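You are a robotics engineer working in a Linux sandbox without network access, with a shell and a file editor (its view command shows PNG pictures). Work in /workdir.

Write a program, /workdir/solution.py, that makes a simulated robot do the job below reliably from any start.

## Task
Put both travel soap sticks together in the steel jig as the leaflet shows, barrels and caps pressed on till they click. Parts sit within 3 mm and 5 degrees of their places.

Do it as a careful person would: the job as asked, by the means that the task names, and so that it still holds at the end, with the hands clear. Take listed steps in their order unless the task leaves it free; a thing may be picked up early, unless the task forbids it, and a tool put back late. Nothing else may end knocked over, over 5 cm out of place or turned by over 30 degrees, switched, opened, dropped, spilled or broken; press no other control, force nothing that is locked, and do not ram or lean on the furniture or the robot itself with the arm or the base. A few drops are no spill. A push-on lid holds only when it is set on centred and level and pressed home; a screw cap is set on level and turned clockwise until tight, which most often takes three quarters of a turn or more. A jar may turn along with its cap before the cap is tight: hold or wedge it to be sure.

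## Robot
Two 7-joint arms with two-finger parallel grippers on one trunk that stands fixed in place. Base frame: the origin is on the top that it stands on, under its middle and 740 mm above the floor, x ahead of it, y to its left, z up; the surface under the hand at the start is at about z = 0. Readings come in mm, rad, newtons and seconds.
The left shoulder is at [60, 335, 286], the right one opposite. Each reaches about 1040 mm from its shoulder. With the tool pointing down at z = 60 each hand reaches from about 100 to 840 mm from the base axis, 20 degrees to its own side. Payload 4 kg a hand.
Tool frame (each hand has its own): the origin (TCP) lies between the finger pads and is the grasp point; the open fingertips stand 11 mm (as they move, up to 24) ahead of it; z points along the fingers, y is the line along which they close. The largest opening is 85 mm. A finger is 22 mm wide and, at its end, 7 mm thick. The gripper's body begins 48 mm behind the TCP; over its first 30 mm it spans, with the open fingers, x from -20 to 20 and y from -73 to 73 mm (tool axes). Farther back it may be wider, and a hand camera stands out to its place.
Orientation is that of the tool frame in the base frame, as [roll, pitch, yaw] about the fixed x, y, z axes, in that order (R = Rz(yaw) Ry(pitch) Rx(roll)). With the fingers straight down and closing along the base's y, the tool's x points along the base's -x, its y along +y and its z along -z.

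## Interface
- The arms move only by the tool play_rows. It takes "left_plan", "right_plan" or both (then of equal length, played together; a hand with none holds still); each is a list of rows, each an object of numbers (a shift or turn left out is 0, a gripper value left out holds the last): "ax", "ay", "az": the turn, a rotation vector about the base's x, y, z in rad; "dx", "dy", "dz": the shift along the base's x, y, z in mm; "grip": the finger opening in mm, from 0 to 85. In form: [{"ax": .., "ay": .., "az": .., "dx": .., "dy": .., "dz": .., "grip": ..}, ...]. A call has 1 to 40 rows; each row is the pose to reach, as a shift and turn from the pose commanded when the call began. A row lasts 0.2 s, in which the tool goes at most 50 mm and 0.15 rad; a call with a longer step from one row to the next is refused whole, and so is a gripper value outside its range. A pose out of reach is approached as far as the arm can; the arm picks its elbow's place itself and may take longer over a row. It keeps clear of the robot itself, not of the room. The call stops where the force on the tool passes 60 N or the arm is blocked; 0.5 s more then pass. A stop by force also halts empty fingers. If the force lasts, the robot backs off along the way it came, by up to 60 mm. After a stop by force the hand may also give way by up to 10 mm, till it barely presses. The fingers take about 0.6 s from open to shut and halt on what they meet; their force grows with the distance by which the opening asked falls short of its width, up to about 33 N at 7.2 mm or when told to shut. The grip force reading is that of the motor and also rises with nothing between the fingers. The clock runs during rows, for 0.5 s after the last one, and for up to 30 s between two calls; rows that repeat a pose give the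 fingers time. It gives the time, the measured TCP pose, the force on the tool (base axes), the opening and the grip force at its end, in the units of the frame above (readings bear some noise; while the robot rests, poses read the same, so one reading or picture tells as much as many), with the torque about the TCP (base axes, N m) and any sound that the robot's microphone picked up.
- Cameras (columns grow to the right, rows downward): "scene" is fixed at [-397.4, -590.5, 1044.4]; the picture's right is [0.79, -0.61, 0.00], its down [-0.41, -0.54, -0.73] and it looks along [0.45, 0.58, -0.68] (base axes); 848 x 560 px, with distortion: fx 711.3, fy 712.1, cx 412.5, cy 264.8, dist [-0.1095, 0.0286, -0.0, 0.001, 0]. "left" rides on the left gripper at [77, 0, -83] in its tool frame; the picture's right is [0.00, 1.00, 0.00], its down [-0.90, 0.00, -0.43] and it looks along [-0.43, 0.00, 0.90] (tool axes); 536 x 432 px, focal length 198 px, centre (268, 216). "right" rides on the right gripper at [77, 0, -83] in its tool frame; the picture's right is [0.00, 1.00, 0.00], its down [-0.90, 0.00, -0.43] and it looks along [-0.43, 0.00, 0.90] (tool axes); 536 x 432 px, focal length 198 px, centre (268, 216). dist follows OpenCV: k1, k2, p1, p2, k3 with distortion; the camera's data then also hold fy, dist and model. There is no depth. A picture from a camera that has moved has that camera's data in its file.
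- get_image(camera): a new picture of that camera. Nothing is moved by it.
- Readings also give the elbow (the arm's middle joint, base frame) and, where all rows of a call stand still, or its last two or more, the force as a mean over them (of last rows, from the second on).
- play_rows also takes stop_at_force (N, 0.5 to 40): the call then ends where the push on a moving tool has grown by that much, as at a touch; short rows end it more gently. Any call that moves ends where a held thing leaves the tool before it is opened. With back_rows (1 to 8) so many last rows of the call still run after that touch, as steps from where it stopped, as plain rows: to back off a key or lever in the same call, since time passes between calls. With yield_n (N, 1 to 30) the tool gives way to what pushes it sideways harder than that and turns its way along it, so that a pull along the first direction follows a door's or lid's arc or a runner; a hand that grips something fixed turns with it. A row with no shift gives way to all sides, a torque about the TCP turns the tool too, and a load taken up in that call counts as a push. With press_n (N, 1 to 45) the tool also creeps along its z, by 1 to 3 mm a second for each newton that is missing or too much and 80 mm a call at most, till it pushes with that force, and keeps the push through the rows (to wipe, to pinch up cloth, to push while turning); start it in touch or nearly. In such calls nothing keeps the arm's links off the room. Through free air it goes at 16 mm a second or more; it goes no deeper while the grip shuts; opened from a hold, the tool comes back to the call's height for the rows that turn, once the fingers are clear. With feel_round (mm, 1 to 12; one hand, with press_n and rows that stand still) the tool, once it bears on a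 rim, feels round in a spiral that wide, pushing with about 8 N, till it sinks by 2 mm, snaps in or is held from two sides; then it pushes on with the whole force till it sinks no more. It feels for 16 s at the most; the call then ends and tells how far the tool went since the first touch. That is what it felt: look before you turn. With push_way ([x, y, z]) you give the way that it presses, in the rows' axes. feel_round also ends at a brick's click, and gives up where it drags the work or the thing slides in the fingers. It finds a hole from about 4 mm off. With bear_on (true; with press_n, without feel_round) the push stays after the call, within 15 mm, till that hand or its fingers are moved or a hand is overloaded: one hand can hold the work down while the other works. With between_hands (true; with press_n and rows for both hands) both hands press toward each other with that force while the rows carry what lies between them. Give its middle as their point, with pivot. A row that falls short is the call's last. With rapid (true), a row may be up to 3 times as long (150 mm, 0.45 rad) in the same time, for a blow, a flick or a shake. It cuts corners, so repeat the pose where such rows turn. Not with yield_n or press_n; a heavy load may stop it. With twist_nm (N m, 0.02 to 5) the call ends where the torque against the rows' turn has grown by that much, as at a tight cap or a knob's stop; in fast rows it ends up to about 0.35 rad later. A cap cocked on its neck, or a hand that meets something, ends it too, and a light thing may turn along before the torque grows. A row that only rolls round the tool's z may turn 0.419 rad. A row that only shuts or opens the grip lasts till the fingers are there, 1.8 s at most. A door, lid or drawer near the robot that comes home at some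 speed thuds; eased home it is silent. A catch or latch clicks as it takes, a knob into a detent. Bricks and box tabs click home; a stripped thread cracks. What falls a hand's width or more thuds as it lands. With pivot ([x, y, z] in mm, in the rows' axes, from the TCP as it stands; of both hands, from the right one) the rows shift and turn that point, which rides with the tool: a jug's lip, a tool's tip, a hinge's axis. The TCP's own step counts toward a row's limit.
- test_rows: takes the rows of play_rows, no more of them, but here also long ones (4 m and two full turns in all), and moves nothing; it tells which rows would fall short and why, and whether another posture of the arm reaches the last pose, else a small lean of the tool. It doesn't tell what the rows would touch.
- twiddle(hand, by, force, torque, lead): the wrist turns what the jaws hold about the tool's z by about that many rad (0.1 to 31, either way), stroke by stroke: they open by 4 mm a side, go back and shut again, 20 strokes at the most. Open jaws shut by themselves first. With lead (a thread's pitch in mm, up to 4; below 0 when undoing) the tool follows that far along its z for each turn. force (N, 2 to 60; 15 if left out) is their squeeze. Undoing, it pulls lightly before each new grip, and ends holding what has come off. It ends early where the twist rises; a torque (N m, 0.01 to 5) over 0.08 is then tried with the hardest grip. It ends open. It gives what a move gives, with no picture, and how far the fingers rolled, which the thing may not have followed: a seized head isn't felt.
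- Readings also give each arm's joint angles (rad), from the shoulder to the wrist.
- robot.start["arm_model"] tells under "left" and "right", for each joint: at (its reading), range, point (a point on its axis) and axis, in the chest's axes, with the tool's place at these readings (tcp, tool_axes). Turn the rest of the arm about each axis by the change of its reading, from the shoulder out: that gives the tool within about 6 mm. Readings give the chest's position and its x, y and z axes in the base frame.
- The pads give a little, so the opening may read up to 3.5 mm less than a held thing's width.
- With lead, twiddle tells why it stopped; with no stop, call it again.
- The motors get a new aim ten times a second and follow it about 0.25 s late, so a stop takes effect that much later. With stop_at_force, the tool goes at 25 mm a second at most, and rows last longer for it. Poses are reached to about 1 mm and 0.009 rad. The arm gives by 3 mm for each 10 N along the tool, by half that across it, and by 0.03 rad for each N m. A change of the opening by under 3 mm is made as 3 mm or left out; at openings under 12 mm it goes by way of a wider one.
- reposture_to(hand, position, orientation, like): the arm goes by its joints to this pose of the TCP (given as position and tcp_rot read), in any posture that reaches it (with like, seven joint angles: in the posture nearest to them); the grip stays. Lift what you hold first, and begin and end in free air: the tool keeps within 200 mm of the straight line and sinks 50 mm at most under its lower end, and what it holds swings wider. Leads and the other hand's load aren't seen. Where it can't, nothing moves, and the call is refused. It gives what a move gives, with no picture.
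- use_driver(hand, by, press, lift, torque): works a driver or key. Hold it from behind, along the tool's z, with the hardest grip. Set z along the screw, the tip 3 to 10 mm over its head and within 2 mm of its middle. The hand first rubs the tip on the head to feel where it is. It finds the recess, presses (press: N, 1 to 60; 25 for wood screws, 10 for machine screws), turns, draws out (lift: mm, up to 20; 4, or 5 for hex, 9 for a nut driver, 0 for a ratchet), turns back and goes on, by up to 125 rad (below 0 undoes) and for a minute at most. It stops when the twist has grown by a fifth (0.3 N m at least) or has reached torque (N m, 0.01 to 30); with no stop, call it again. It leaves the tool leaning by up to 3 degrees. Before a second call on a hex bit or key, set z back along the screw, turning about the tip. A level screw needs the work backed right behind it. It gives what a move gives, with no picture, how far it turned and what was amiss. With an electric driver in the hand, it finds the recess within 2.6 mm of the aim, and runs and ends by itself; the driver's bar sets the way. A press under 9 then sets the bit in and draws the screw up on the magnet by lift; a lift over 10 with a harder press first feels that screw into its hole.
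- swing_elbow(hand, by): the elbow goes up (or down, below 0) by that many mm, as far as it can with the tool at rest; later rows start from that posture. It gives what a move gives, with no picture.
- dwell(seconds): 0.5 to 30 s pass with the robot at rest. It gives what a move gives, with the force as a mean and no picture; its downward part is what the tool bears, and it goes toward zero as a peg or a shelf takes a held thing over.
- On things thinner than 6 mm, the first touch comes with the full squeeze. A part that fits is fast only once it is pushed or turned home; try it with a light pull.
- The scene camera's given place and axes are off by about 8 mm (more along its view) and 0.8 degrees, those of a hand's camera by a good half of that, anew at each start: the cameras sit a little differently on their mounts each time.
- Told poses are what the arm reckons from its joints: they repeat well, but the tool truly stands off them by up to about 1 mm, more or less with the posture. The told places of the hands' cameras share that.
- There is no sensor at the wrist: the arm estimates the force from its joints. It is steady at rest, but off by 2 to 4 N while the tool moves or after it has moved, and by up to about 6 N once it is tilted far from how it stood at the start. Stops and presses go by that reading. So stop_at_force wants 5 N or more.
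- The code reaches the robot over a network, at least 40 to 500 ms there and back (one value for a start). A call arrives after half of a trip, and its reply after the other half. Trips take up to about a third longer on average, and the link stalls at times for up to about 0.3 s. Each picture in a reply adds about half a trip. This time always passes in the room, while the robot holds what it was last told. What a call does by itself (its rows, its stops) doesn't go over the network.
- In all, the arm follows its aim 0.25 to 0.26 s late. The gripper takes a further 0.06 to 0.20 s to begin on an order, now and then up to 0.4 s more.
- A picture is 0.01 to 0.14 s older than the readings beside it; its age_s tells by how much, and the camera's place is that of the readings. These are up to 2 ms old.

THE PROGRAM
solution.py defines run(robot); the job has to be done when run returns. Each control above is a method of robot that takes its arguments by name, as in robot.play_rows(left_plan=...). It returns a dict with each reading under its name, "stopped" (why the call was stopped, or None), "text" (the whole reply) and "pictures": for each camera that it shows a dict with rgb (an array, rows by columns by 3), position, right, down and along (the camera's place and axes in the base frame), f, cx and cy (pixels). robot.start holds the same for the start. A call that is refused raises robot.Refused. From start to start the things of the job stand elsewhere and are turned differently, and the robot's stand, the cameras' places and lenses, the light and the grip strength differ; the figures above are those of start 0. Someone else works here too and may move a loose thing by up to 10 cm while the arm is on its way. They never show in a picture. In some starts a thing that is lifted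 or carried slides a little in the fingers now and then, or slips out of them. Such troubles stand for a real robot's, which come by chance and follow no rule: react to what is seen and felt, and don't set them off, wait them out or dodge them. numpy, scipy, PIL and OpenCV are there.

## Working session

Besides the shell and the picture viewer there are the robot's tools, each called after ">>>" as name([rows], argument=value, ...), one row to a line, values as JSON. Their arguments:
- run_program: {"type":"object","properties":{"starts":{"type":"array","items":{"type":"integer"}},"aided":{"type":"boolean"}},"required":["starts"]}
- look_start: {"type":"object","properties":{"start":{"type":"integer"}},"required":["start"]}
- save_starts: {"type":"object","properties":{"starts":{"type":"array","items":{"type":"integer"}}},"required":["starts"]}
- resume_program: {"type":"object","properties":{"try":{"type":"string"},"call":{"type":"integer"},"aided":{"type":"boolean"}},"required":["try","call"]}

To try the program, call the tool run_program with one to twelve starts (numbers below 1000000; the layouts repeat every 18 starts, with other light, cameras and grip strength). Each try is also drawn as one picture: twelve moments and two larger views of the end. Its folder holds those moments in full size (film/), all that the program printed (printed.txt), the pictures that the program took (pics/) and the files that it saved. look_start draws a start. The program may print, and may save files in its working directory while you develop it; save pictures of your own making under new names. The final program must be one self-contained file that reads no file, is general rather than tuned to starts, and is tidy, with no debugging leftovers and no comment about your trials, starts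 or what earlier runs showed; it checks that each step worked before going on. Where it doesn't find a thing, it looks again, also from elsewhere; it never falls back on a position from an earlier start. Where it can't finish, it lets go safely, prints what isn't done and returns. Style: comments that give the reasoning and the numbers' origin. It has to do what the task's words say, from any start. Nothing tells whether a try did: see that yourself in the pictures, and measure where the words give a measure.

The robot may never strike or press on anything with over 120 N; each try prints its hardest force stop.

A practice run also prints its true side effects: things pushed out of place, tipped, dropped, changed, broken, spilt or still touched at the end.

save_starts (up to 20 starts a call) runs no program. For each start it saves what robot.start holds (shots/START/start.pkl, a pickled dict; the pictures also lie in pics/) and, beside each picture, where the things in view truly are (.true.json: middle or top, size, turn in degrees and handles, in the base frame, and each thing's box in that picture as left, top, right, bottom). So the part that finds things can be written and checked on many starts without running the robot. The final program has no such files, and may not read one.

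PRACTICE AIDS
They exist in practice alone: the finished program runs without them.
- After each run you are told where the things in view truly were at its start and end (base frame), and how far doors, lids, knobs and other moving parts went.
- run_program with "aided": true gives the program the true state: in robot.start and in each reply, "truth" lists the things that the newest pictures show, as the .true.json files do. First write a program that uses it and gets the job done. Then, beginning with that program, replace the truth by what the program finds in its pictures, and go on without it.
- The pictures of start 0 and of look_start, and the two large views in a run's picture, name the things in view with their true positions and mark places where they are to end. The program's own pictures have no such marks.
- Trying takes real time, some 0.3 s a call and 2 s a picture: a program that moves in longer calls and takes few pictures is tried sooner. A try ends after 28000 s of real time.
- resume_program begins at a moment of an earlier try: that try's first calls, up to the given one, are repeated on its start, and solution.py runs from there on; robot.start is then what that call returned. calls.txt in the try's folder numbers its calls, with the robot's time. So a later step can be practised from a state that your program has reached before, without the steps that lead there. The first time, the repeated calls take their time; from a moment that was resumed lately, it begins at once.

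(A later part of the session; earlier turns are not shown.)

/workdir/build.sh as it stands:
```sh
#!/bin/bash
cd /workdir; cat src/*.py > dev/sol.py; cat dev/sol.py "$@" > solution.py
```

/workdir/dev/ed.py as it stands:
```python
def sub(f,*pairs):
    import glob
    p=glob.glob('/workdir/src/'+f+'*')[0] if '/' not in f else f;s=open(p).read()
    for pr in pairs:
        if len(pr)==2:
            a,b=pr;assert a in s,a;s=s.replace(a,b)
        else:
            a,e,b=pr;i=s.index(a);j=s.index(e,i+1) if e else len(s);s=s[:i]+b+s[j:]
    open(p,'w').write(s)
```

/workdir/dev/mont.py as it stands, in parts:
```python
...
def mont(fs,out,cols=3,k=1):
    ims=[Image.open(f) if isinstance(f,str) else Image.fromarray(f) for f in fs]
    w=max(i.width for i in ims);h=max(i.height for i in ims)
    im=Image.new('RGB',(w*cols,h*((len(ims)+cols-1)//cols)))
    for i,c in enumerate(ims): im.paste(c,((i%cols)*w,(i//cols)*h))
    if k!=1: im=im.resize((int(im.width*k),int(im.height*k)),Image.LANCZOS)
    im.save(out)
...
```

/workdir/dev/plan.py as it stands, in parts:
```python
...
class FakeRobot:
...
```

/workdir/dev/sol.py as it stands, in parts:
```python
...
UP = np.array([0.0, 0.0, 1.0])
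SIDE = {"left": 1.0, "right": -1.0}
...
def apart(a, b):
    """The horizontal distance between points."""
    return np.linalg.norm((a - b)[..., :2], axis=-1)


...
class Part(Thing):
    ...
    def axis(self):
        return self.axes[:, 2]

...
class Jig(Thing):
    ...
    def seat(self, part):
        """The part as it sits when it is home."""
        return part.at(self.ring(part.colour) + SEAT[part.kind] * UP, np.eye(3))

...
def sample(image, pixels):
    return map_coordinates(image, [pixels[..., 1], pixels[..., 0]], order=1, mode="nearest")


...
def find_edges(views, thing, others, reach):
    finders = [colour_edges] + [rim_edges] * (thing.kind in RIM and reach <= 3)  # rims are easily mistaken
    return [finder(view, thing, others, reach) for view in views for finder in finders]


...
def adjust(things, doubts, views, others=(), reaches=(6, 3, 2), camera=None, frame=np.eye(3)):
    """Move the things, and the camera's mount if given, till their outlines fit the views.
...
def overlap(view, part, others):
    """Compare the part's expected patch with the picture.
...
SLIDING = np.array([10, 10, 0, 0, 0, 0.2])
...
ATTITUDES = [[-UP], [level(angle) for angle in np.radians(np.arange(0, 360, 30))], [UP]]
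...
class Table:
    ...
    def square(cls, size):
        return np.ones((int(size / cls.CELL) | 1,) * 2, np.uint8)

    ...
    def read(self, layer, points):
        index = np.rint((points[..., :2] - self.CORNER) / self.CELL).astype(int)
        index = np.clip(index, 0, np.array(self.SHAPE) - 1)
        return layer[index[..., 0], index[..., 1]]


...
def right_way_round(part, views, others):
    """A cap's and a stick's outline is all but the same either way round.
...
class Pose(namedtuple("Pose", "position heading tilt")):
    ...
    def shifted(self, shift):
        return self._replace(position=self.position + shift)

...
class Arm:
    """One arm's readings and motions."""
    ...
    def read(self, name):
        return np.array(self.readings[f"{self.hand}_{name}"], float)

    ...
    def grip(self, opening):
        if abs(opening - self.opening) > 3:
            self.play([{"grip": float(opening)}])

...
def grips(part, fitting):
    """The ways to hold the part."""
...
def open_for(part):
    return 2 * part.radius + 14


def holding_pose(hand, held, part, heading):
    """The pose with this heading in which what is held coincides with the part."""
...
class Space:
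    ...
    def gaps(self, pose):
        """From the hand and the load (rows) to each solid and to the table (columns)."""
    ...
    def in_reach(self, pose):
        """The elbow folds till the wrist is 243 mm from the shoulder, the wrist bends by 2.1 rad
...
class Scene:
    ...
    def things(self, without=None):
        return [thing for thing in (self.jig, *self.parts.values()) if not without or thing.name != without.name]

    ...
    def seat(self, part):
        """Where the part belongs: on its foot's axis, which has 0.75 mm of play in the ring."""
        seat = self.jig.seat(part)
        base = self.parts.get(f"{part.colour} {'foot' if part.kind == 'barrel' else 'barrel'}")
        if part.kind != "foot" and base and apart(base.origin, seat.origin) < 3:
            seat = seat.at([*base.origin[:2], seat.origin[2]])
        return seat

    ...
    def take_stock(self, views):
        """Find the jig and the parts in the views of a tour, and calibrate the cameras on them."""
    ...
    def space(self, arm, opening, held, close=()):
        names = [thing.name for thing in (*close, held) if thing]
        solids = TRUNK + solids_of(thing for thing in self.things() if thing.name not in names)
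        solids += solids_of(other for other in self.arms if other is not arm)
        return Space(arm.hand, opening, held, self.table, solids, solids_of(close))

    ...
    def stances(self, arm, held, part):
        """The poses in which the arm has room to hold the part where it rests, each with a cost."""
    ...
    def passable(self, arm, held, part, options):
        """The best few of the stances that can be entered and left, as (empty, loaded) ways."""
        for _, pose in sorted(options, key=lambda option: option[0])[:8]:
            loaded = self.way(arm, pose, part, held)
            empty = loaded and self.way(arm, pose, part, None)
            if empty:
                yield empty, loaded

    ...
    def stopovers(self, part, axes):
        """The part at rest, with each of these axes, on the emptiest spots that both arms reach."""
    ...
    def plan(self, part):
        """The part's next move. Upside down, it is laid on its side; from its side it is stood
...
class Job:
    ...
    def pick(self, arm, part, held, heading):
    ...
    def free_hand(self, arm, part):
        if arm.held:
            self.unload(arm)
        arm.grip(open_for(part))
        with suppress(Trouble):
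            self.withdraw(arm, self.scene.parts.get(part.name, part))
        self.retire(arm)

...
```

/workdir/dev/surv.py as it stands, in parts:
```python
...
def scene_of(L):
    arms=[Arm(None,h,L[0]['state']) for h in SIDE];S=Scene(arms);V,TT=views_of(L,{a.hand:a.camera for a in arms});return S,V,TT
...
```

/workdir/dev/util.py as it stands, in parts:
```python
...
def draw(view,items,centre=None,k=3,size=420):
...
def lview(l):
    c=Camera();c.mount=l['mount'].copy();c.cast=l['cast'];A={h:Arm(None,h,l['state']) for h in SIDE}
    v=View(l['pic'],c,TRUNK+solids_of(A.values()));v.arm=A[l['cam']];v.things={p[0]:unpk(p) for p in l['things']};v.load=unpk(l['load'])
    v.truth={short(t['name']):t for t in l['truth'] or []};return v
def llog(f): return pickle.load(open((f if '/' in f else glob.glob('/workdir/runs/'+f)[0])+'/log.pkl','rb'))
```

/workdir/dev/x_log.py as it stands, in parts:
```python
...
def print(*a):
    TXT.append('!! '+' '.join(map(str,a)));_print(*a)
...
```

>>> run_program(starts=[5,6,7,8,9,10,11,12], aided=true)

```text
start 5: the program ran to its end; ended at 504 s after 245 calls; force stops 0; side effects: none; picture: runs/015_start5/film.png
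truly, at the start (base frame, mm): steel jig middle [102.0, 50.0, 10.0], turned 90.0 degrees; purple case foot middle [145.0, -149.0, 12.0], turned 173.0 degrees; purple soap stick middle [208.0, -315.0, 35.0], turned 125.0 degrees; green case foot middle [71.0, 210.0, 12.0], turned -129.0 degrees; green soap stick middle [19.0, 80.0, 35.0], turned 155.0 degrees; purple case barrel middle [232.0, -34.0, 30.0], turned -158.0 degrees; purple case cap middle [270.0, 171.0, 20.0], turned 16.0 degrees; green case barrel middle [252.0, -110.0, 30.0], turned 74.0 degrees; green case cap middle [219.0, -243.0, 20.0], turned -39.0 degrees
truly, at the end (base frame, mm): steel jig middle [102.0, 50.0, 10.0], turned 90.0 degrees; purple case foot middle [103.0, -2.0, 26.0], turned -70.0 degrees; purple soap stick middle [103.0, -3.0, 72.0], turned -161.0 degrees; green case foot middle [102.0, 102.0, 26.0], turned -84.0 degrees; purple case barrel middle [103.0, -2.0, 61.0], turned -101.0 degrees; purple case cap middle [103.0, -2.0, 93.0], turned -44.0 degrees; green case barrel middle [102.0, 102.0, 61.0], turned 73.0 degrees; green case cap middle [102.0, 102.0, 93.0], turned -38.0 degrees
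Both soap sticks are put together; barrels and caps clicked home.

start 6: the program ran to its end; ended at 690 s after 308 calls; force stops 0; side effects: none; picture: runs/015_start6/film.png
truly, at the start (base frame, mm): steel jig middle [205.0, -38.0, 10.0], turned 39.0 degrees; purple case foot middle [125.0, -254.0, 12.0], turned 2.0 degrees; purple soap stick middle [229.0, -174.0, 35.0], turned -71.0 degrees; green case foot middle [143.0, 269.0, 12.0], turned 171.0 degrees; green soap stick middle [111.0, 132.0, 35.0], turned -156.0 degrees; purple case barrel middle [59.0, 226.0, 30.0], turned -146.0 degrees; purple case cap middle [288.0, 133.0, 20.0], turned -72.0 degrees; green case barrel middle [271.0, -254.0, 30.0], turned -70.0 degrees; green case cap middle [24.0, -229.0, 20.0], turned 152.0 degrees
truly, at the end (base frame, mm): steel jig middle [205.0, -38.0, 10.0], turned 39.0 degrees; purple case foot middle [164.0, -70.0, 26.0], turned -29.0 degrees; purple soap stick middle [164.0, -70.0, 72.0], turned -95.0 degrees; green case foot middle [246.0, -6.0, 26.0], turned 172.0 degrees; purple case barrel middle [165.0, -70.0, 61.0], turned -102.0 degrees; purple case cap middle [165.0, -70.0, 93.0], turned -71.0 degrees; green case barrel middle [246.0, -6.0, 61.0], turned -69.0 degrees; green case cap middle [246.0, -6.0, 93.0], turned -118.0 degrees
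Setback: the purple stick slipped out of the fingers.
Both soap sticks are put together; barrels and caps clicked home.

start 7: the program ran to its end; ended at 935 s after 410 calls; force stops 0; side effects: none; picture: runs/015_start7/film.png
truly, at the start (base frame, mm): steel jig middle [240.0, -79.0, 10.0], turned -109.0 degrees; purple case foot middle [95.0, 164.0, 12.0], turned -122.0 degrees; purple soap stick middle [88.0, 64.0, 35.0], turned -74.0 degrees; green case foot middle [79.0, -53.0, 12.0], turned 101.0 degrees; green soap stick middle [300.0, -345.0, 35.0], turned -127.0 degrees; purple case barrel middle [97.0, -223.0, 30.0], turned -170.0 degrees; purple case cap middle [183.0, -343.0, 20.0], turned 36.0 degrees; green case barrel middle [-12.0, 189.0, 30.0], turned -81.0 degrees; green case cap middle [187.0, 127.0, 20.0], turned -110.0 degrees; soap stick leaflet middle [504.0, 2.0, 133.0], turned -85.0 degrees
truly, at the end (base frame, mm): steel jig middle [240.0, -79.0, 10.0], turned -109.0 degrees; purple case foot middle [257.0, -29.0, 26.0], turned -122.0 degrees; purple soap stick middle [88.0, 64.0, 35.0], turned -74.0 degrees; green case foot middle [224.0, -129.0, 26.0], turned 101.0 degrees; green soap stick middle [300.0, -345.0, 35.0], turned -127.0 degrees; purple case barrel middle [97.0, -223.0, 30.0], turned -170.0 degrees; purple case cap middle [183.0, -343.0, 20.0], turned 36.0 degrees; green case barrel middle [-12.0, 189.0, 30.0], turned -81.0 degrees
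Setback: no hand can get at the green barrel.
Setback: no hand can get at the green barrel.
Setback: no hand can get at the green barrel.
Setback: no hand can get at the green barrel.
Setback: no hand can get at the green barrel.
Setback: no hand can get at the green barrel.
Setback: no hand can get at the green barrel.
Not done: these parts are not fitted: green barrel, purple barrel, green stick, purple stick, green cap, purple cap.

start 8: the program ran to its end; ended at 563 s after 248 calls; force stops 0; side effects: none; picture: runs/015_start8/film.png
truly, at the start (base frame, mm): steel jig middle [143.0, -137.0, 10.0], turned -115.0 degrees; purple soap stick middle [201.0, 217.0, 35.0], turned 179.0 degrees; green case foot middle [282.0, -247.0, 12.0], turned 9.0 degrees; green soap stick middle [332.0, -119.0, 35.0], turned 123.0 degrees; purple case barrel middle [255.0, 19.0, 30.0], turned 156.0 degrees; purple case cap middle [208.0, -296.0, 20.0], turned -35.0 degrees; green case barrel middle [166.0, 22.0, 30.0], turned -69.0 degrees; green case cap middle [113.0, 159.0, 20.0], turned 98.0 degrees; soap stick leaflet middle [473.0, -61.0, 133.0], turned -88.0 degrees
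truly, at the end (base frame, mm): steel jig middle [143.0, -137.0, 10.0], turned -115.0 degrees; purple case foot middle [165.0, -90.0, 26.0], turned 170.0 degrees; green case foot middle [121.0, -184.0, 26.0], turned 71.0 degrees; purple case barrel middle [165.0, -90.0, 61.0], turned 157.0 degrees; purple case cap middle [165.0, -90.0, 93.0], turned -34.0 degrees; green case barrel middle [121.0, -184.0, 61.0], turned -112.0 degrees; green case cap middle [121.0, -184.0, 93.0], turned 158.0 degrees
Both soap sticks are put together; barrels and caps clicked home.

start 9: the program ran to its end; ended at 603 s after 302 calls; force stops 0; side effects: none; picture: runs/015_start9/film.png
truly, at the start (base frame, mm): steel jig middle [244.0, 88.0, 10.0], turned -17.0 degrees; purple case foot middle [31.0, 163.0, 12.0], turned 82.0 degrees; purple soap stick middle [232.0, 428.0, 35.0], turned -124.0 degrees; green case foot middle [184.0, -78.0, 12.0], turned -166.0 degrees; green soap stick middle [331.0, -36.0, 35.0], turned -80.0 degrees; purple case barrel middle [241.0, 234.0, 30.0], turned -121.0 degrees; purple case cap middle [26.0, -122.0, 20.0], turned 169.0 degrees; green case barrel middle [98.0, -43.0, 30.0], turned 48.0 degrees; green case cap middle [277.0, 311.0, 20.0], turned -28.0 degrees; soap stick leaflet middle [514.0, 76.0, 133.0], turned -87.0 degrees
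truly, at the end (base frame, mm): steel jig middle [244.0, 88.0, 10.0], turned -17.0 degrees; purple case foot middle [195.0, 103.0, 26.0], turned 81.0 degrees; green case foot middle [293.0, 73.0, 26.0], turned -165.0 degrees; purple case barrel middle [195.0, 103.0, 61.0], turned -121.0 degrees; purple case cap middle [195.0, 103.0, 93.0], turned 166.0 degrees; green case barrel middle [293.0, 73.0, 61.0], turned 48.0 degrees; green case cap middle [293.0, 73.0, 93.0], turned -29.0 degrees
Setback: the purple stick slipped out of the fingers.
Both soap sticks are put together; barrels and caps clicked home.

start 10: the program ran to its end; ended at 617 s after 295 calls; force stops 0; side effects: none; picture: runs/015_start10/film.png
truly, at the start (base frame, mm): steel jig middle [330.0, -20.0, 10.0], turned 88.0 degrees; purple case foot middle [87.0, 29.0, 12.0], turned -12.0 degrees; purple soap stick middle [168.0, 130.0, 35.0], turned -78.0 degrees; green case foot middle [259.0, -175.0, 12.0], turned -69.0 degrees; green soap stick middle [202.0, -139.0, 35.0], turned 84.0 degrees; purple case barrel middle [271.0, -322.0, 30.0], turned 26.0 degrees; purple case cap middle [15.0, -190.0, 20.0], turned -156.0 degrees; green case barrel middle [252.0, 158.0, 30.0], turned -112.0 degrees; green case cap middle [179.0, 27.0, 20.0], turned -177.0 degrees; soap stick leaflet middle [500.0, -195.0, 133.0], turned -90.0 degrees
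truly, at the end (base frame, mm): steel jig middle [330.0, -20.0, 10.0], turned 88.0 degrees; purple case foot middle [328.0, -72.0, 26.0], turned 4.0 degrees; green case foot middle [332.0, 32.0, 26.0], turned -67.0 degrees; purple case barrel middle [328.0, -72.0, 61.0], turned 27.0 degrees; purple case cap middle [328.0, -72.0, 93.0], turned -142.0 degrees; green case barrel middle [332.0, 32.0, 61.0], turned -123.0 degrees; green case cap middle [332.0, 32.0, 93.0], turned -178.0 degrees
Setback: the green barrel is no longer where it was.
Both soap sticks are put together; barrels and caps clicked home.

start 11: the program ran to its end; ended at 490 s after 245 calls; force stops 0; side effects: none; picture: runs/015_start11/film.png
truly, at the start (base frame, mm): steel jig middle [215.0, -92.0, 10.0], turned -89.0 degrees; purple case foot middle [103.0, 50.0, 12.0], turned -2.0 degrees; purple soap stick middle [217.0, 162.0, 35.0], turned 91.0 degrees; green case foot middle [233.0, -386.0, 12.0], turned 28.0 degrees; green soap stick middle [202.0, -280.0, 35.0], turned 39.0 degrees; purple case barrel middle [31.0, -101.0, 30.0], turned 166.0 degrees; purple case cap middle [99.0, -192.0, 20.0], turned -105.0 degrees; green case barrel middle [331.0, -135.0, 30.0], turned -111.0 degrees; green case cap middle [189.0, 57.0, 20.0], turned 89.0 degrees; soap stick leaflet middle [525.0, -91.0, 133.0], turned -88.0 degrees
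truly, at the end (base frame, mm): steel jig middle [215.0, -92.0, 10.0], turned -89.0 degrees; purple case foot middle [215.0, -41.0, 26.0], turned -4.0 degrees; green case foot middle [216.0, -145.0, 26.0], turned 30.0 degrees; purple case barrel middle [215.0, -41.0, 61.0], turned 166.0 degrees; purple case cap middle [215.0, -41.0, 93.0], turned -105.0 degrees; green case barrel middle [216.0, -145.0, 61.0], turned -107.0 degrees; green case cap middle [216.0, -145.0, 93.0], turned 89.0 degrees
Both soap sticks are put together; barrels and caps clicked home.

start 12: the program ran to its end; ended at 484 s after 251 calls; force stops 0; side effects: none; picture: runs/015_start12/film.png
truly, at the start (base frame, mm): steel jig middle [189.0, -96.0, 10.0], turned 80.0 degrees; purple case foot middle [238.0, 217.0, 12.0], turned 118.0 degrees; purple soap stick middle [204.0, 92.0, 35.0], turned -40.0 degrees; green case foot middle [374.0, -204.0, 12.0], turned 87.0 degrees; green soap stick middle [78.0, -49.0, 35.0], turned -170.0 degrees; purple case barrel middle [38.0, 93.0, 30.0], turned -161.0 degrees; purple case cap middle [24.0, -187.0, 20.0], turned 31.0 degrees; green case barrel middle [168.0, 259.0, 30.0], turned 94.0 degrees; green case cap middle [277.0, 140.0, 20.0], turned -68.0 degrees; soap stick leaflet middle [497.0, 118.0, 133.0], turned -95.0 degrees
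truly, at the end (base frame, mm): steel jig middle [189.0, -96.0, 10.0], turned 80.0 degrees; purple case foot middle [180.0, -148.0, 26.0], turned 117.0 degrees; green case foot middle [198.0, -44.0, 26.0], turned 87.0 degrees; purple case barrel middle [180.0, -148.0, 61.0], turned -162.0 degrees; purple case cap middle [180.0, -148.0, 93.0], turned 31.0 degrees; green case barrel middle [198.0, -44.0, 61.0], turned 93.0 degrees; green case cap middle [198.0, -44.0, 93.0], turned -68.0 degrees
Both soap sticks are put together; barrels and caps clicked home.
```

```bash
cd /workdir; cat > dev/stat.py <<'EOF'
import sys,re,numpy as np
for f in sys.argv[1:]:
    N=open(f+'/notes.txt').read();out=[]
    for blk in N.split('MOVE ')[1:]:
        w=blk.split();s=w[0][0]+w[1][0]+w[2][0].upper()+w[4]
        felt=re.findall(r'felt (\w+) (\S+)',blk);pr=re.findall(r'pressed (\w+)',blk)
        s+=':'+','.join(('c' if a=='True' else '')+b for a,b in felt)+'p'*len(pr)
        for m in re.finditer(r'held \w+ \w+ d\[(.*?)\] lean (\S+)',blk):
            d=np.array(m[1].split(),float)
            if np.linalg.norm(d)>2:s+=' H%s/%s'%(d.round().astype(int),m[2])
        lo=[(float(m[2]),m[1]) for m in re.finditer(r'  (measure|held|jig) .*seen (\S+)',blk)]
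        if lo and min(lo)[0]<.7:s+=' low %s %s'%min(lo)
        if '!! Set' in blk:s+=' !!'
        out.append(s)
    print(f[5:],' | '.join(out),'| tr',N.count('test_rows'),'ref',N.count('REFUSED'))
EOF
python3 dev/stat.py runs/015*; grep test_rows runs/015_start7/notes.txt | head -5
cat > dev/t.py <<'EOF'
from surv import *
from plan import FakeRobot
L=llog('015_start7');S,V,TT=scene_of(L[:10]);S.take_stock(V)
rd={**{k:v for k,v in L[0]['state'].items() if k.startswith('right')},**{k:v for k,v in L[9]['state'].items() if k.startswith('left')}}
S.arms=[Arm(FakeRobot(),h,rd) for h in SIDE]
p=S.parts['green barrel'];print(p.origin,S.plan(p))
for held in grips(p,True):
  for a in S.arms:
    st=S.stances(a,held,p)
    if st:print(a.hand,[(round(c,1),round(np.degrees(q.heading)),round(np.degrees(q.tilt))) for c,q in st],len(list(S.passable(a,held,p,st))))
cv2.imwrite('v.png',np.hstack([cv2.resize(np.dstack([S.table.heights*.9,np.minimum(S.table.inland,255),0*S.table.heights]).astype('u1')[::-1,::-1],(670,432)),V[3].rgb[...,::-1].astype('u1')]))
EOF
export OMP_NUM_THREADS=1 OPENBLAS_NUM_THREADS=1; python3 dev/t.py
```

```text
015_start10 gfL0:-0.1 | pfR-20:0.1 | gbR0: !! | gbR0:3.0p | pbL0:4.1p | gsL0:-0.6 | psR0:-0.5 | gcR0:c0.0 | pcL0:1.1p | tr 0 ref 0
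015_start11 gfL10:0.0 | pfR-10:0.3 | gbL0:2.9p | pbL0:5.1p | gsL0:-0.5 | psR0:-0.5 | gcL0:c0.4 | pcL0:c-0.1 | tr 0 ref 0
015_start12 gfR0:-0.2 | pfL-10:-0.7 | gbR-10:2.2p low 0.66 measure | pbR-10:3.7p low 0.63 measure | gsL0:-0.5 | psL0:-0.8 | gcR0:c0.4 | pcL0:1.4p | tr 0 ref 0
015_start5 gfR-10:0.2 | pfL-10:1.7 | gbR0:2.7p | pbL-10:3.7p low 0.68 measure | gsR0:-0.4 | psL0:-0.4 | gcL0:c0.2 | pcR0:c0.0 | tr 0 ref 0
015_start6 gfR-10:0.5 | pfL-10:0.1 | gbL0:3.0p | pbR-10:6.0p H[2 0 2]/0.9 | gsR0:-0.4 | psL0: !! | psL0:-0.4 | gcL-10:17.9,17.8,c1.0 | pcR0:c0.2 | tr 0 ref 0
015_start7 gfL-10:0.0 | pfR0:0.1 !! | tr 0 ref 0
015_start8 gfL0:0.0 | pfL0:0.3 | gbL0:3.2p | pbL0:3.2p | gsL0:-0.6 | psR0:-0.6 | gcL-20:c-0.6 | pcL0:c-0.1 | tr 0 ref 0
015_start9 gfL0:0.1 | pfR0:0.0 | gbL-10:3.1p | pbR0:5.0p H[0 0 3]/0.2 | gsR0:-0.4 | psL-10: !! | psL-10:-0.2 | gcR0:c-0.3 | pcL0:1.2p | tr 0 ref 0
[-11.04 187.85   0.  ] None
right [(np.float64(0.1), 0, 0), (np.float64(0.3), -15, 0)] 0
right [(np.float64(0.1), 0, -10), (np.float64(0.2), -15, -10)] 0
right [(np.float64(0.1), 165, 20), (np.float64(0.1), 180, 20)] 0
right [(np.float64(0.1), 0, -20), (np.float64(0.2), -15, -20)] 0
right [(np.float64(0.1), 165, 30), (np.float64(0.2), 180, 30)] 0
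right [(np.float64(0.1), 0, -30), (np.float64(0.1), -15, -30)] 0
right [(np.float64(0.1), 165, 40), (np.float64(0.2), 180, 40)] 0
right [(np.float64(0.1), 0, -40), (np.float64(0.1), -15, -40)] 0
left [(np.float64(0.9), -210, 50), (np.float64(1.1), -195, 50)] 0
right [(np.float64(0.1), 150, 50), (np.float64(0.1), 165, 50), (np.float64(0.2), 180, 50)] 0
```

View /workdir/v.png

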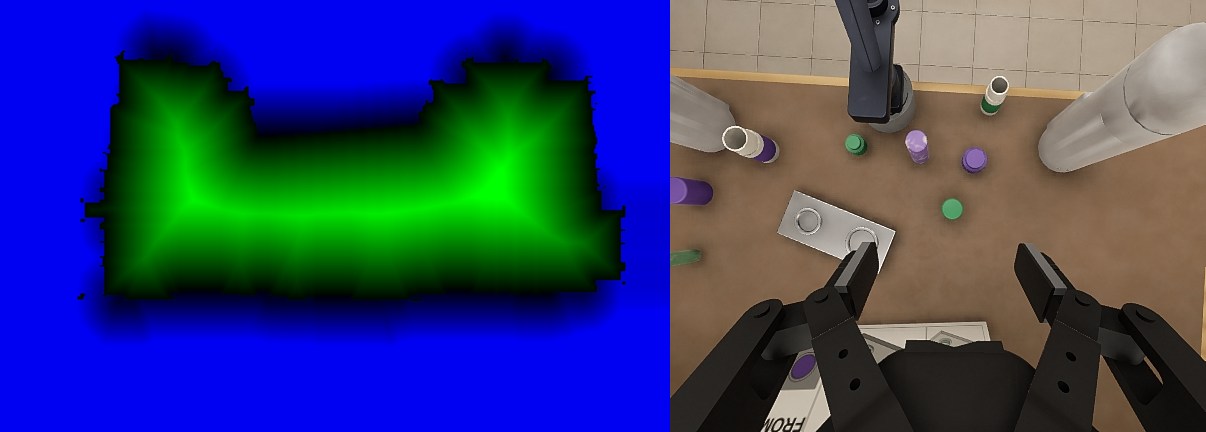

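```bash
cd /workdir && cat >> dev/t.py <<'EOF'
held=grips(p,True)[0];a=S.arms[1];q=holding_pose('right',held,p,0)
for sp in (S.space(a,35,held,[]),S.space(a,49,None,[p])):
  for dz in (0,6,30,60,85,120,160,200):
    g=sp.gaps(q.shifted(dz*UP));print(dz,sp.in_reach(q.shifted(dz*UP)),g.min(),np.unravel_index(g.argmin(),g.shape),g.shape)
print(S.table.read(S.table.heights,np.array([[x,189,0] for x in range(0,-120,-8)])))
EOF
export OMP_NUM_THREADS=1 OPENBLAS_NUM_THREADS=1; python3 dev/t.py | tail -17
```

```text
0 True -18.0 (np.int64(1), np.int64(50)) (2, 51)
6 True -12.0 (np.int64(1), np.int64(50)) (2, 51)
30 True 11.999999999999993 (np.int64(1), np.int64(50)) (2, 51)
60 True 20.0 (np.int64(0), np.int64(0)) (2, 51)
85 True 20.0 (np.int64(0), np.int64(0)) (2, 51)
120 True 20.0 (np.int64(0), np.int64(0)) (2, 51)
160 True 20.0 (np.int64(0), np.int64(0)) (2, 51)
200 True 20.0 (np.int64(0), np.int64(0)) (2, 51)
0 True 13.272857010131965 (np.int64(0), np.int64(52)) (1, 56)
6 True 13.272857010131965 (np.int64(0), np.int64(52)) (1, 56)
30 True 14.32925544398052 (np.int64(0), np.int64(53)) (1, 56)
60 True 20.0 (np.int64(0), np.int64(0)) (1, 56)
85 True 20.0 (np.int64(0), np.int64(0)) (1, 56)
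120 True 20.0 (np.int64(0), np.int64(0)) (1, 56)
160 True 20.0 (np.int64(0), np.int64(0)) (1, 56)
200 True 20.0 (np.int64(0), np.int64(0)) (1, 56)
[  0.     0.     0.    16.    32.    39.98  51.18  63.93  78.3   94.3  110.3  126.3  142.3  158.3  174.3 ]
```

```bash
cd /workdir && cat > dev/low.py <<'EOF'
from util import *
import re
ims=[]
for f in sys.argv[2:]:
    L=None
    for m in re.finditer(r'\[\d+/(\d+)\]  (measure|held) (\w+ \w+) .*seen (\S+)',open(f+'/notes.txt').read()):
        if float(m[4])<float(sys.argv[1]) and len(ims)<16:
            L=L or llog(f);v=lview(L[int(m[1])]);p=v.things.get(m[3]) or v.load;o=[t for t in v.things.values() if t is not p]
            (p,),(se,)=adjust([p],[SLIDING],[v],o);print(f[5:],m[1],m[2],m[3],m[4],'seen %.2f'%se,overlap(v,p,o).ravel())
            k=min(5,np.linalg.norm(p.middle-v.eye)/45)
            ims.append(draw(v,[(e,p) for e in find_edges([v],p,o,2)],p.middle,k,320))
            v.rgb=np.dstack([v.maps['purple']>0,v.maps['green']>0,v.maps['grey']>0])*200.
            ims.append(draw(v,[],p.middle,k,320))
if ims:mont(ims,'v.png',4)
EOF
python3 dev/low.py 0.72 runs/015*
```

```text
015_start12 24 measure green barrel 0.66 seen 0.81 [0.82 0.05 1.24 0.76]
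015_start12 29 measure purple barrel 0.63 seen 0.83 [0.74 0.04 1.06 0.86]
015_start12 30 measure purple barrel 0.64 seen 0.83 [0.74 0.   1.02 0.89]
015_start5 29 measure purple barrel 0.68 seen 0.95 [0.77 0.03 1.15 0.85]
015_start5 30 measure purple barrel 0.68 seen 0.93 [0.76 0.01 1.12 0.87]
```

View /workdir/v.png

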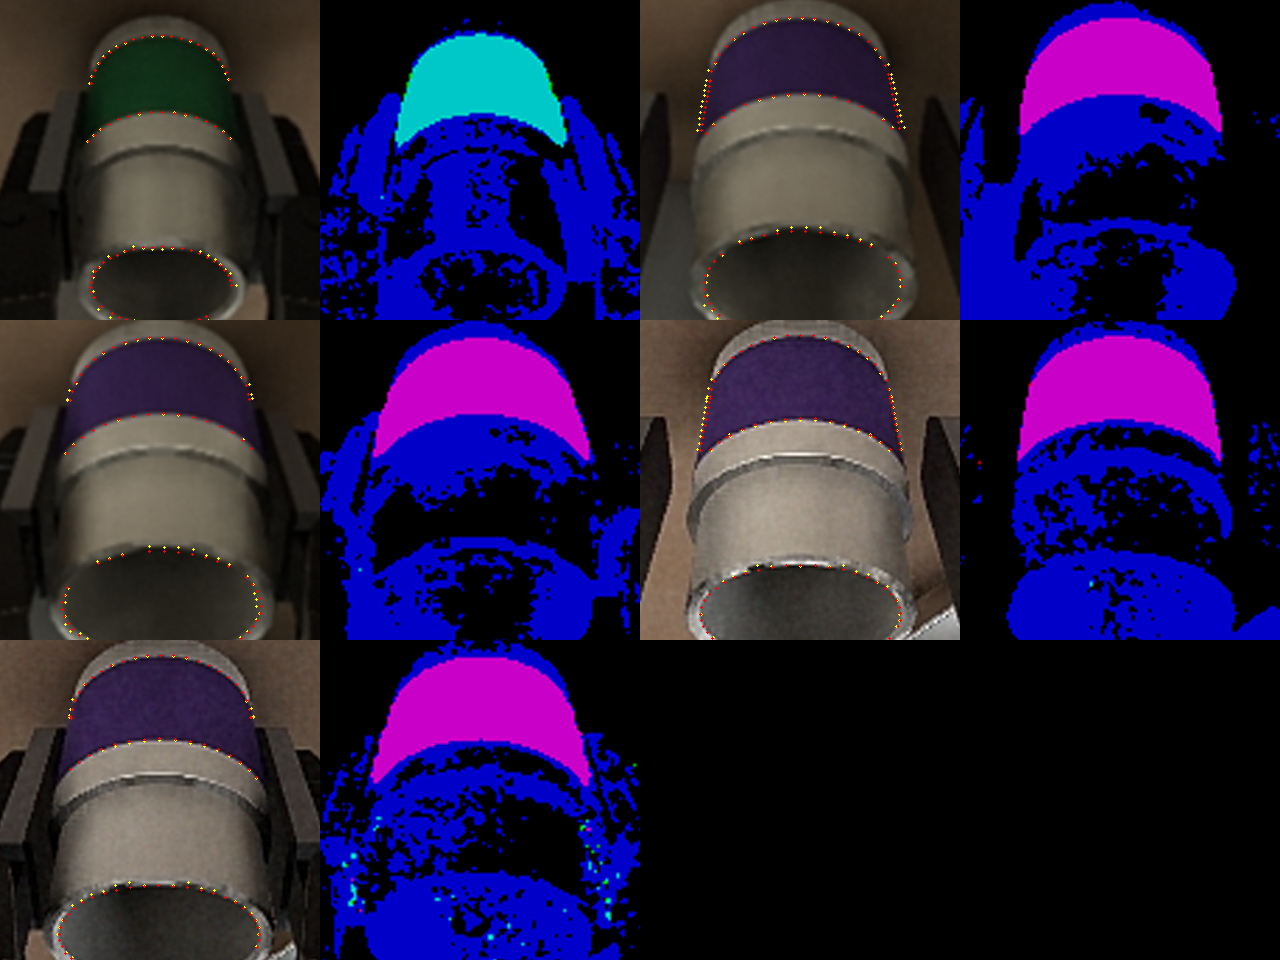

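```bash
cd /workdir && cat > /tmp/e.py <<'EOF'
import sys;sys.path.insert(0,'dev')
from ed import sub
sub('20',
('''    shown, pale = (sample(view.maps[colour], pixels) > 0 for colour in (part.colour, "grey"))
''','''    shown = sample(view.maps[part.colour], pixels) > 0
    pale = sample(view.maps["grey"], pixels) > -0.1  # white sides take on half of the table's brown
'''))
sub('30',
('''        bare = cv2.morphologyEx(bare''','''        # Any of it may be''','''        self.bare = cv2.morphologyEx(bare.astype(np.uint8), cv2.MORPH_OPEN, self.square(12))
        self.chart([])

    def chart(self, parts):
        """Work out the map; round these parts there is table, too."""
        bare, cells = self.bare.copy(), self.cells(0)
        for part in parts:
            bare[apart(cells, part.middle) < max(part.radius, part.height / 2) + 16] = 1
        # Gaps up to 160 mm are the jig, the parts and the robot; wider ones are foreign ground.
        foreign = cv2.morphologyEx(1 - bare, cv2.MORPH_OPEN, self.square(160))
        foreign = cv2.dilate(foreign, self.square(28)) & (1 - bare)
        abroad = cv2.distanceTransform(foreign, cv2.DIST_L2, 5) * self.CELL
        self.inland = cv2.distanceTransform(1 - foreign, cv2.DIST_L2, 5) * self.CELL - abroad
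'''),
('''        rise = 2 * cv2.distanceTransform(foreign, cv2.DIST_L2, 5) * self.CELL
        rise = cv2.dilate(rise, ''','''        rise = cv2.dilate(2 * abroad, '''),
('''table.read(table.inland, place) > 0
''','''table.read(table.inland, place) > -35  # its edging is not brown
'''))
sub('60',
('''        self.parts = {part.name: right_way_round(part, views, self.things(part)) for part in found}
''','''        self.parts = {part.name: right_way_round(part, views, self.things(part)) for part in found}
        self.table.chart(found)
'''),
('''    def plan(self, part):''',None,'''    def moves(self, part, goals):
        return filter(None, (self.move(part, goal) for goal in goals))

    def onward(self, part):
        """Upside down, a part is laid on its side; from its side it is stood up; standing, it is fitted."""
        stage = part.stage
        goals = [self.seat(part)] if stage == 2 else self.stopovers(part, ATTITUDES[stage + 1])
        return next(self.moves(part, goals), None)

    def plan(self, part):
        """The next move for the part. If it is too awkwardly placed to go onward, it is first
        carried to a spot where it is not; failing that, its loose neighbours make room."""
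        def shifts(thing):
            return self.moves(thing, self.stopovers(thing, ATTITUDES[thing.stage]))

        loose = [other for other in self.things(part)[1:] if other.name not in self.home]
        loose.sort(key=lambda other: apart(other.middle, part.middle))
        return (self.onward(part)
                or next((move for move in shifts(part) if self.onward(move.goal)), None)
                or next((move for other in loose if apart(other.middle, part.middle) < 100
                         for move in shifts(other) if apart(move.goal.middle, part.middle) > 100), None))


'''))
sub('10',('''    def effective(self, rotvecs):
        return rotvecs - (''','''    @property
    def stage(self):
        """0 when it is upside down, 1 on its side, 2 upright."""
        return int(np.rint(self.axis[2] / 1.4)) + 1

    def effective(self, rotvecs):
        return rotvecs - ('''))
sub('70',('''            self.free_hand(move.arm, part)''','''            self.free_hand(move.arm, move.goal)'''),
('''    def pick(self, arm, part, held, heading):
''','''    def pick(self, arm, part, held, heading):
        arm.grip(open_for(part))
'''))
EOF
python3 /tmp/e.py; ./build.sh dev/x_log.py; export OMP_NUM_THREADS=1 OPENBLAS_NUM_THREADS=1; python3 dev/t.py | head -1 | cut -c1-100 &  python3 dev/surv.py runs/015_start12 runs/012_start1; wait
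```

```text
[-11.04 187.85   0.  ] Move(arm=<sol.Arm object at 0x7fdd611bf1d0>, held=<sol.Part object at 0x7fdd6
015_start12 12 jig 1.3 -0.2 | gf 2.0 0.92/0.81 | pf 2.6 0.93/0.82 | gb 2.2 0.81/0.83 | pb 1.4 0.82/0.85 | gs 1.8 0.93/0.97 | ps 2.5 0.89/0.83 | gc 2.2 0.91/0.99 | pc 1.7 0.95/1.00
012_start1 11 jig 1.4 0.4 | gf 1.0 0.91/0.80 | pf 0.3 0.92/0.81 | gb 0.6 0.83/0.70 | pb 0.5 0.71/0.67 | gs 0.3 0.90/0.91 | ps 1.1 0.85/0.77 | gc 0.2 0.90/0.91 | pc 0.3 0.91/0.87
```

>>> run_program(starts=[7,13,14,15,17,18,19,20], aided=true)

```text
start 7: the program ran to its end; ended at 559 s after 262 calls; force stops 0; side effects: none; picture: runs/016_start7/film.png
truly, at the start (base frame, mm): steel jig middle [240.0, -79.0, 10.0], turned -109.0 degrees; purple case foot middle [95.0, 164.0, 12.0], turned -122.0 degrees; purple soap stick middle [88.0, 64.0, 35.0], turned -74.0 degrees; green case foot middle [79.0, -53.0, 12.0], turned 101.0 degrees; green soap stick middle [300.0, -345.0, 35.0], turned -127.0 degrees; purple case barrel middle [97.0, -223.0, 30.0], turned -170.0 degrees; purple case cap middle [183.0, -343.0, 20.0], turned 36.0 degrees; green case barrel middle [-12.0, 189.0, 30.0], turned -81.0 degrees; green case cap middle [187.0, 127.0, 20.0], turned -110.0 degrees; soap stick leaflet middle [504.0, 2.0, 133.0], turned -85.0 degrees
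truly, at the end (base frame, mm): steel jig middle [240.0, -79.0, 10.0], turned -109.0 degrees; purple case foot middle [257.0, -30.0, 26.0], turned -120.0 degrees; green case foot middle [223.0, -129.0, 26.0], turned 104.0 degrees; purple case barrel middle [257.0, -30.0, 61.0], turned -167.0 degrees; purple case cap middle [257.0, -30.0, 93.0], turned 18.0 degrees; green case barrel middle [223.0, -129.0, 61.0], turned -79.0 degrees; green case cap middle [223.0, -129.0, 93.0], turned -118.0 degrees
Both soap sticks are put together; barrels and caps clicked home.

start 13: the program ran to its end; ended at 551 s after 278 calls; force stops 0; side effects: none; picture: runs/016_start13/film.png
truly, at the start (base frame, mm): steel jig middle [198.0, 150.0, 10.0], turned -90.0 degrees; purple soap stick middle [183.0, 326.0, 35.0], turned -126.0 degrees; green case foot middle [90.0, 159.0, 12.0], turned 111.0 degrees; green soap stick middle [208.0, -13.0, 35.0], turned -87.0 degrees; purple case barrel middle [369.0, -103.0, 30.0], turned -155.0 degrees; purple case cap middle [71.0, -116.0, 20.0], turned -49.0 degrees; green case barrel middle [252.0, 381.0, 30.0], turned 140.0 degrees; green case cap middle [302.0, 234.0, 20.0], turned 176.0 degrees; soap stick leaflet middle [482.0, 202.0, 133.0], turned -97.0 degrees
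truly, at the end (base frame, mm): steel jig middle [198.0, 150.0, 10.0], turned -90.0 degrees; purple case foot middle [199.0, 201.0, 26.0], turned -34.0 degrees; green case foot middle [198.0, 99.0, 26.0], turned 112.0 degrees; purple case barrel middle [199.0, 201.0, 61.0], turned -162.0 degrees; purple case cap middle [199.0, 202.0, 93.0], turned -24.0 degrees; green case barrel middle [198.0, 99.0, 61.0], turned 131.0 degrees; green case cap middle [198.0, 99.0, 93.0], turned 176.0 degrees
Both soap sticks are put together; barrels and caps clicked home.

start 14: the program ran to its end; ended at 1449 s after 574 calls; force stops 0; side effects: none; picture: runs/016_start14/film.png
truly, at the start (base frame, mm): steel jig middle [61.0, -180.0, 10.0], turned -178.0 degrees; purple case foot middle [357.0, -38.0, 12.0], turned -146.0 degrees; purple soap stick middle [6.0, 174.0, 35.0], turned -42.0 degrees; green case foot middle [208.0, -105.0, 12.0], turned -64.0 degrees; green soap stick middle [129.0, -260.0, 35.0], turned 159.0 degrees; purple case barrel middle [285.0, -195.0, 30.0], turned -174.0 degrees; purple case cap middle [300.0, -276.0, 20.0], turned 28.0 degrees; green case barrel middle [355.0, -150.0, 30.0], turned 114.0 degrees; green case cap middle [213.0, 252.0, 20.0], turned 129.0 degrees; soap stick leaflet middle [527.0, -81.0, 133.0], turned -92.0 degrees
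truly, at the end (base frame, mm): steel jig middle [61.0, -180.0, 10.0], turned -178.0 degrees; purple case foot middle [113.0, -179.0, 26.0], turned -145.0 degrees; green case foot middle [9.0, -181.0, 26.0], turned -107.0 degrees; purple case barrel middle [113.0, -179.0, 61.0], turned -158.0 degrees; purple case cap middle [113.0, -179.0, 93.0], turned 59.0 degrees; green case barrel middle [9.0, -181.0, 61.0], turned -164.0 degrees; green case cap middle [9.0, -181.0, 93.0], turned -170.0 degrees
Setback: the green barrel slipped out of the fingers.
Setback: the green barrel is not where it should be.
Setback: the green barrel is not where it should be.
Setback: the green barrel is not where it should be.
Both soap sticks are put together; barrels and caps clicked home.

start 15: the program ran to its end; ended at 1749 s after 843 calls; force stops 0; side effects: none; picture: runs/016_start15/film.png
truly, at the start (base frame, mm): steel jig middle [123.0, -71.0, 10.0], turned 96.0 degrees; purple case foot middle [226.0, 100.0, 12.0], turned 154.0 degrees; purple soap stick middle [194.0, 222.0, 35.0], turned 138.0 degrees; green case foot middle [60.0, -218.0, 12.0], turned -93.0 degrees; green soap stick middle [191.0, -213.0, 35.0], turned 138.0 degrees; purple case barrel middle [269.0, -331.0, 30.0], turned -148.0 degrees; purple case cap middle [273.0, -218.0, 20.0], turned -98.0 degrees; green case barrel middle [19.0, -109.0, 30.0], turned -123.0 degrees; green case cap middle [230.0, -21.0, 20.0], turned 95.0 degrees; soap stick leaflet middle [436.0, -113.0, 133.0], turned -89.0 degrees
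truly, at the end (base frame, mm): steel jig middle [123.0, -71.0, 10.0], turned 96.0 degrees; purple case foot middle [129.0, -123.0, 26.0], turned 153.0 degrees; green case foot middle [118.0, -20.0, 26.0], turned -138.0 degrees; purple case barrel middle [128.0, -123.0, 61.0], turned -149.0 degrees; purple case cap middle [128.0, -123.0, 93.0], turned -97.0 degrees; green case barrel middle [118.0, -20.0, 61.0], turned -48.0 degrees; green case cap middle [118.0, -20.0, 93.0], turned 126.0 degrees
Setback: the green stick is no longer where it was.
Setback: the green stick was not found.
Setback: the green stick is no longer where it was.
Setback: the green stick is no longer where it was.
Setback: the green stick was not found.
Setback: the green stick is no longer where it was.
Setback: the green stick is no longer where it was.
Setback: the green stick is no longer where it was.
Both soap sticks are put together; barrels and caps clicked home.

start 17: the program ran to its end; ended at 509 s after 257 calls; force stops 0; side effects: none; picture: runs/016_start17/film.png
truly, at the start (base frame, mm): steel jig middle [328.0, -58.0, 10.0], turned -91.0 degrees; purple case foot middle [51.0, 123.0, 12.0], turned 75.0 degrees; purple soap stick middle [88.0, 250.0, 35.0], turned 82.0 degrees; green case foot middle [226.0, -18.0, 12.0], turned -56.0 degrees; green soap stick middle [182.0, 51.0, 35.0], turned 51.0 degrees; purple case barrel middle [208.0, 119.0, 30.0], turned -1.0 degrees; purple case cap middle [124.0, -164.0, 20.0], turned 149.0 degrees; green case barrel middle [151.0, -62.0, 30.0], turned -65.0 degrees; green case cap middle [239.0, 286.0, 20.0], turned 146.0 degrees; soap stick leaflet middle [498.0, 6.0, 133.0], turned -94.0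 degrees
truly, at the end (base frame, mm): steel jig middle [328.0, -58.0, 10.0], turned -91.0 degrees; purple case foot middle [330.0, -7.0, 26.0], turned 77.0 degrees; green case foot middle [327.0, -109.0, 26.0], turned -56.0 degrees; purple case barrel middle [330.0, -7.0, 61.0], turned 0.0 degrees; purple case cap middle [330.0, -7.0, 93.0], turned 150.0 degrees; green case barrel middle [327.0, -109.0, 61.0], turned -63.0 degrees; green case cap middle [327.0, -109.0, 93.0], turned 146.0 degrees
Both soap sticks are put together; barrels and caps clicked home.

start 18: the program ran to its end; ended at 653 s after 303 calls; force stops 0; side effects: none; picture: runs/016_start18/film.png
truly, at the start (base frame, mm): steel jig middle [113.0, 115.0, 10.0], turned 0.0 degrees; purple soap stick middle [236.0, 10.0, 35.0], turned -55.0 degrees; green case foot middle [222.0, -121.0, 12.0], turned 158.0 degrees; green soap stick middle [58.0, -131.0, 35.0], turned 19.0 degrees; purple case barrel middle [131.0, 239.0, 30.0], turned -101.0 degrees; purple case cap middle [114.0, 2.0, 20.0], turned -1.0 degrees; green case barrel middle [305.0, 100.0, 30.0], turned 22.0 degrees; green case cap middle [297.0, 373.0, 20.0], turned 24.0 degrees; soap stick leaflet middle [487.0, 82.0, 133.0], turned -93.0 degrees
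truly, at the end (base frame, mm): steel jig middle [113.0, 115.0, 10.0], turned 0.0 degrees; purple case foot middle [62.0, 115.0, 26.0], turned 19.0 degrees; purple soap stick middle [62.0, 116.0, 72.0], turned -55.0 degrees; green case foot middle [166.0, 115.0, 26.0], turned 156.0 degrees; purple case barrel middle [62.0, 115.0, 61.0], turned -70.0 degrees; purple case cap middle [62.0, 115.0, 93.0], turned -1.0 degrees; green case barrel middle [166.0, 115.0, 61.0], turned 22.0 degrees; green case cap middle [166.0, 115.0, 93.0], turned 41.0 degrees
Setback: the green cap is no longer where it was.
Both soap sticks are put together; barrels and caps clicked home.

start 19: the program ran to its end; ended at 665 s after 300 calls; force stops 0; side effects: none; picture: runs/016_start19/film.png
truly, at the start (base frame, mm): steel jig middle [65.0, 173.0, 10.0], turned -177.0 degrees; purple case foot middle [339.0, 34.0, 12.0], turned -38.0 degrees; purple soap stick middle [225.0, 230.0, 35.0], turned 85.0 degrees; green case foot middle [137.0, -86.0, 12.0], turned -160.0 degrees; green soap stick middle [273.0, -217.0, 35.0], turned -89.0 degrees; purple case barrel middle [212.0, -120.0, 30.0], turned -3.0 degrees; purple case cap middle [286.0, -147.0, 20.0], turned 33.0 degrees; green case barrel middle [10.0, -213.0, 30.0], turned 173.0 degrees; green case cap middle [249.0, -26.0, 20.0], turned 170.0 degrees; soap stick leaflet middle [516.0, -78.0, 133.0], turned -85.0 degrees
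truly, at the end (base frame, mm): steel jig middle [65.0, 173.0, 10.0], turned -177.0 degrees; purple case foot middle [117.0, 177.0, 26.0], turned -27.0 degrees; purple soap stick middle [117.0, 177.0, 72.0], turned 56.0 degrees; green case foot middle [13.0, 171.0, 26.0], turned -157.0 degrees; purple case barrel middle [117.0, 177.0, 61.0], turned 0.0 degrees; purple case cap middle [117.0, 177.0, 93.0], turned 32.0 degrees; green case barrel middle [13.0, 171.0, 61.0], turned 57.0 degrees; green case cap middle [13.0, 171.0, 93.0], turned 124.0 degrees
Setback: the purple foot is no longer where it was.
Both soap sticks are put together; barrels and caps clicked home.

start 20: the program ran to its end; ended at 1217 s after 607 calls; force stops 0; side effects: none; picture: runs/016_start20/film.png
truly, at the start (base frame, mm): steel jig middle [171.0, -33.0, 10.0], turned -70.0 degrees; purple case foot middle [163.0, 237.0, 12.0], turned 87.0 degrees; purple soap stick middle [292.0, -11.0, 35.0], turned -50.0 degrees; green case foot middle [90.0, 116.0, 12.0], turned 6.0 degrees; green soap stick middle [142.0, -309.0, 35.0], turned -7.0 degrees; purple case barrel middle [40.0, -95.0, 30.0], turned -11.0 degrees; purple case cap middle [170.0, -218.0, 20.0], turned 13.0 degrees; green case barrel middle [257.0, 193.0, 30.0], turned 58.0 degrees; green case cap middle [318.0, 268.0, 20.0], turned -123.0 degrees; soap stick leaflet middle [445.0, -36.0, 133.0], turned -94.0 degrees
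truly, at the end (base frame, mm): steel jig middle [171.0, -33.0, 10.0], turned -70.0 degrees; purple case foot middle [250.0, 39.0, 12.0], turned -124.0 degrees; purple soap stick middle [179.0, 201.0, 35.0], turned -50.0 degrees; green case foot middle [188.0, -82.0, 26.0], turned 10.0 degrees; green soap stick middle [189.0, -81.0, 72.0], turned -7.0 degrees; purple case barrel middle [250.0, 39.0, 47.0], turned 136.0 degrees; purple case cap middle [170.0, -218.0, 20.0], turned 13.0 degrees; green case barrel middle [188.0, -82.0, 61.0], turned 60.0 degrees; green case cap middle [318.0, 268.0, 20.0], turned -123.0 degrees
Setback: the purple barrel is no longer where it was.
Setback: the purple barrel does not go home.
Setback: the purple foot was not found.
Setback: the purple foot was not found.
Setback: the purple foot was not found.
Setback: the purple foot was not found.
Setback: the purple foot was not found.
Not done: these parts are not fitted: purple foot, purple barrel, purple stick, green cap, purple cap.
```

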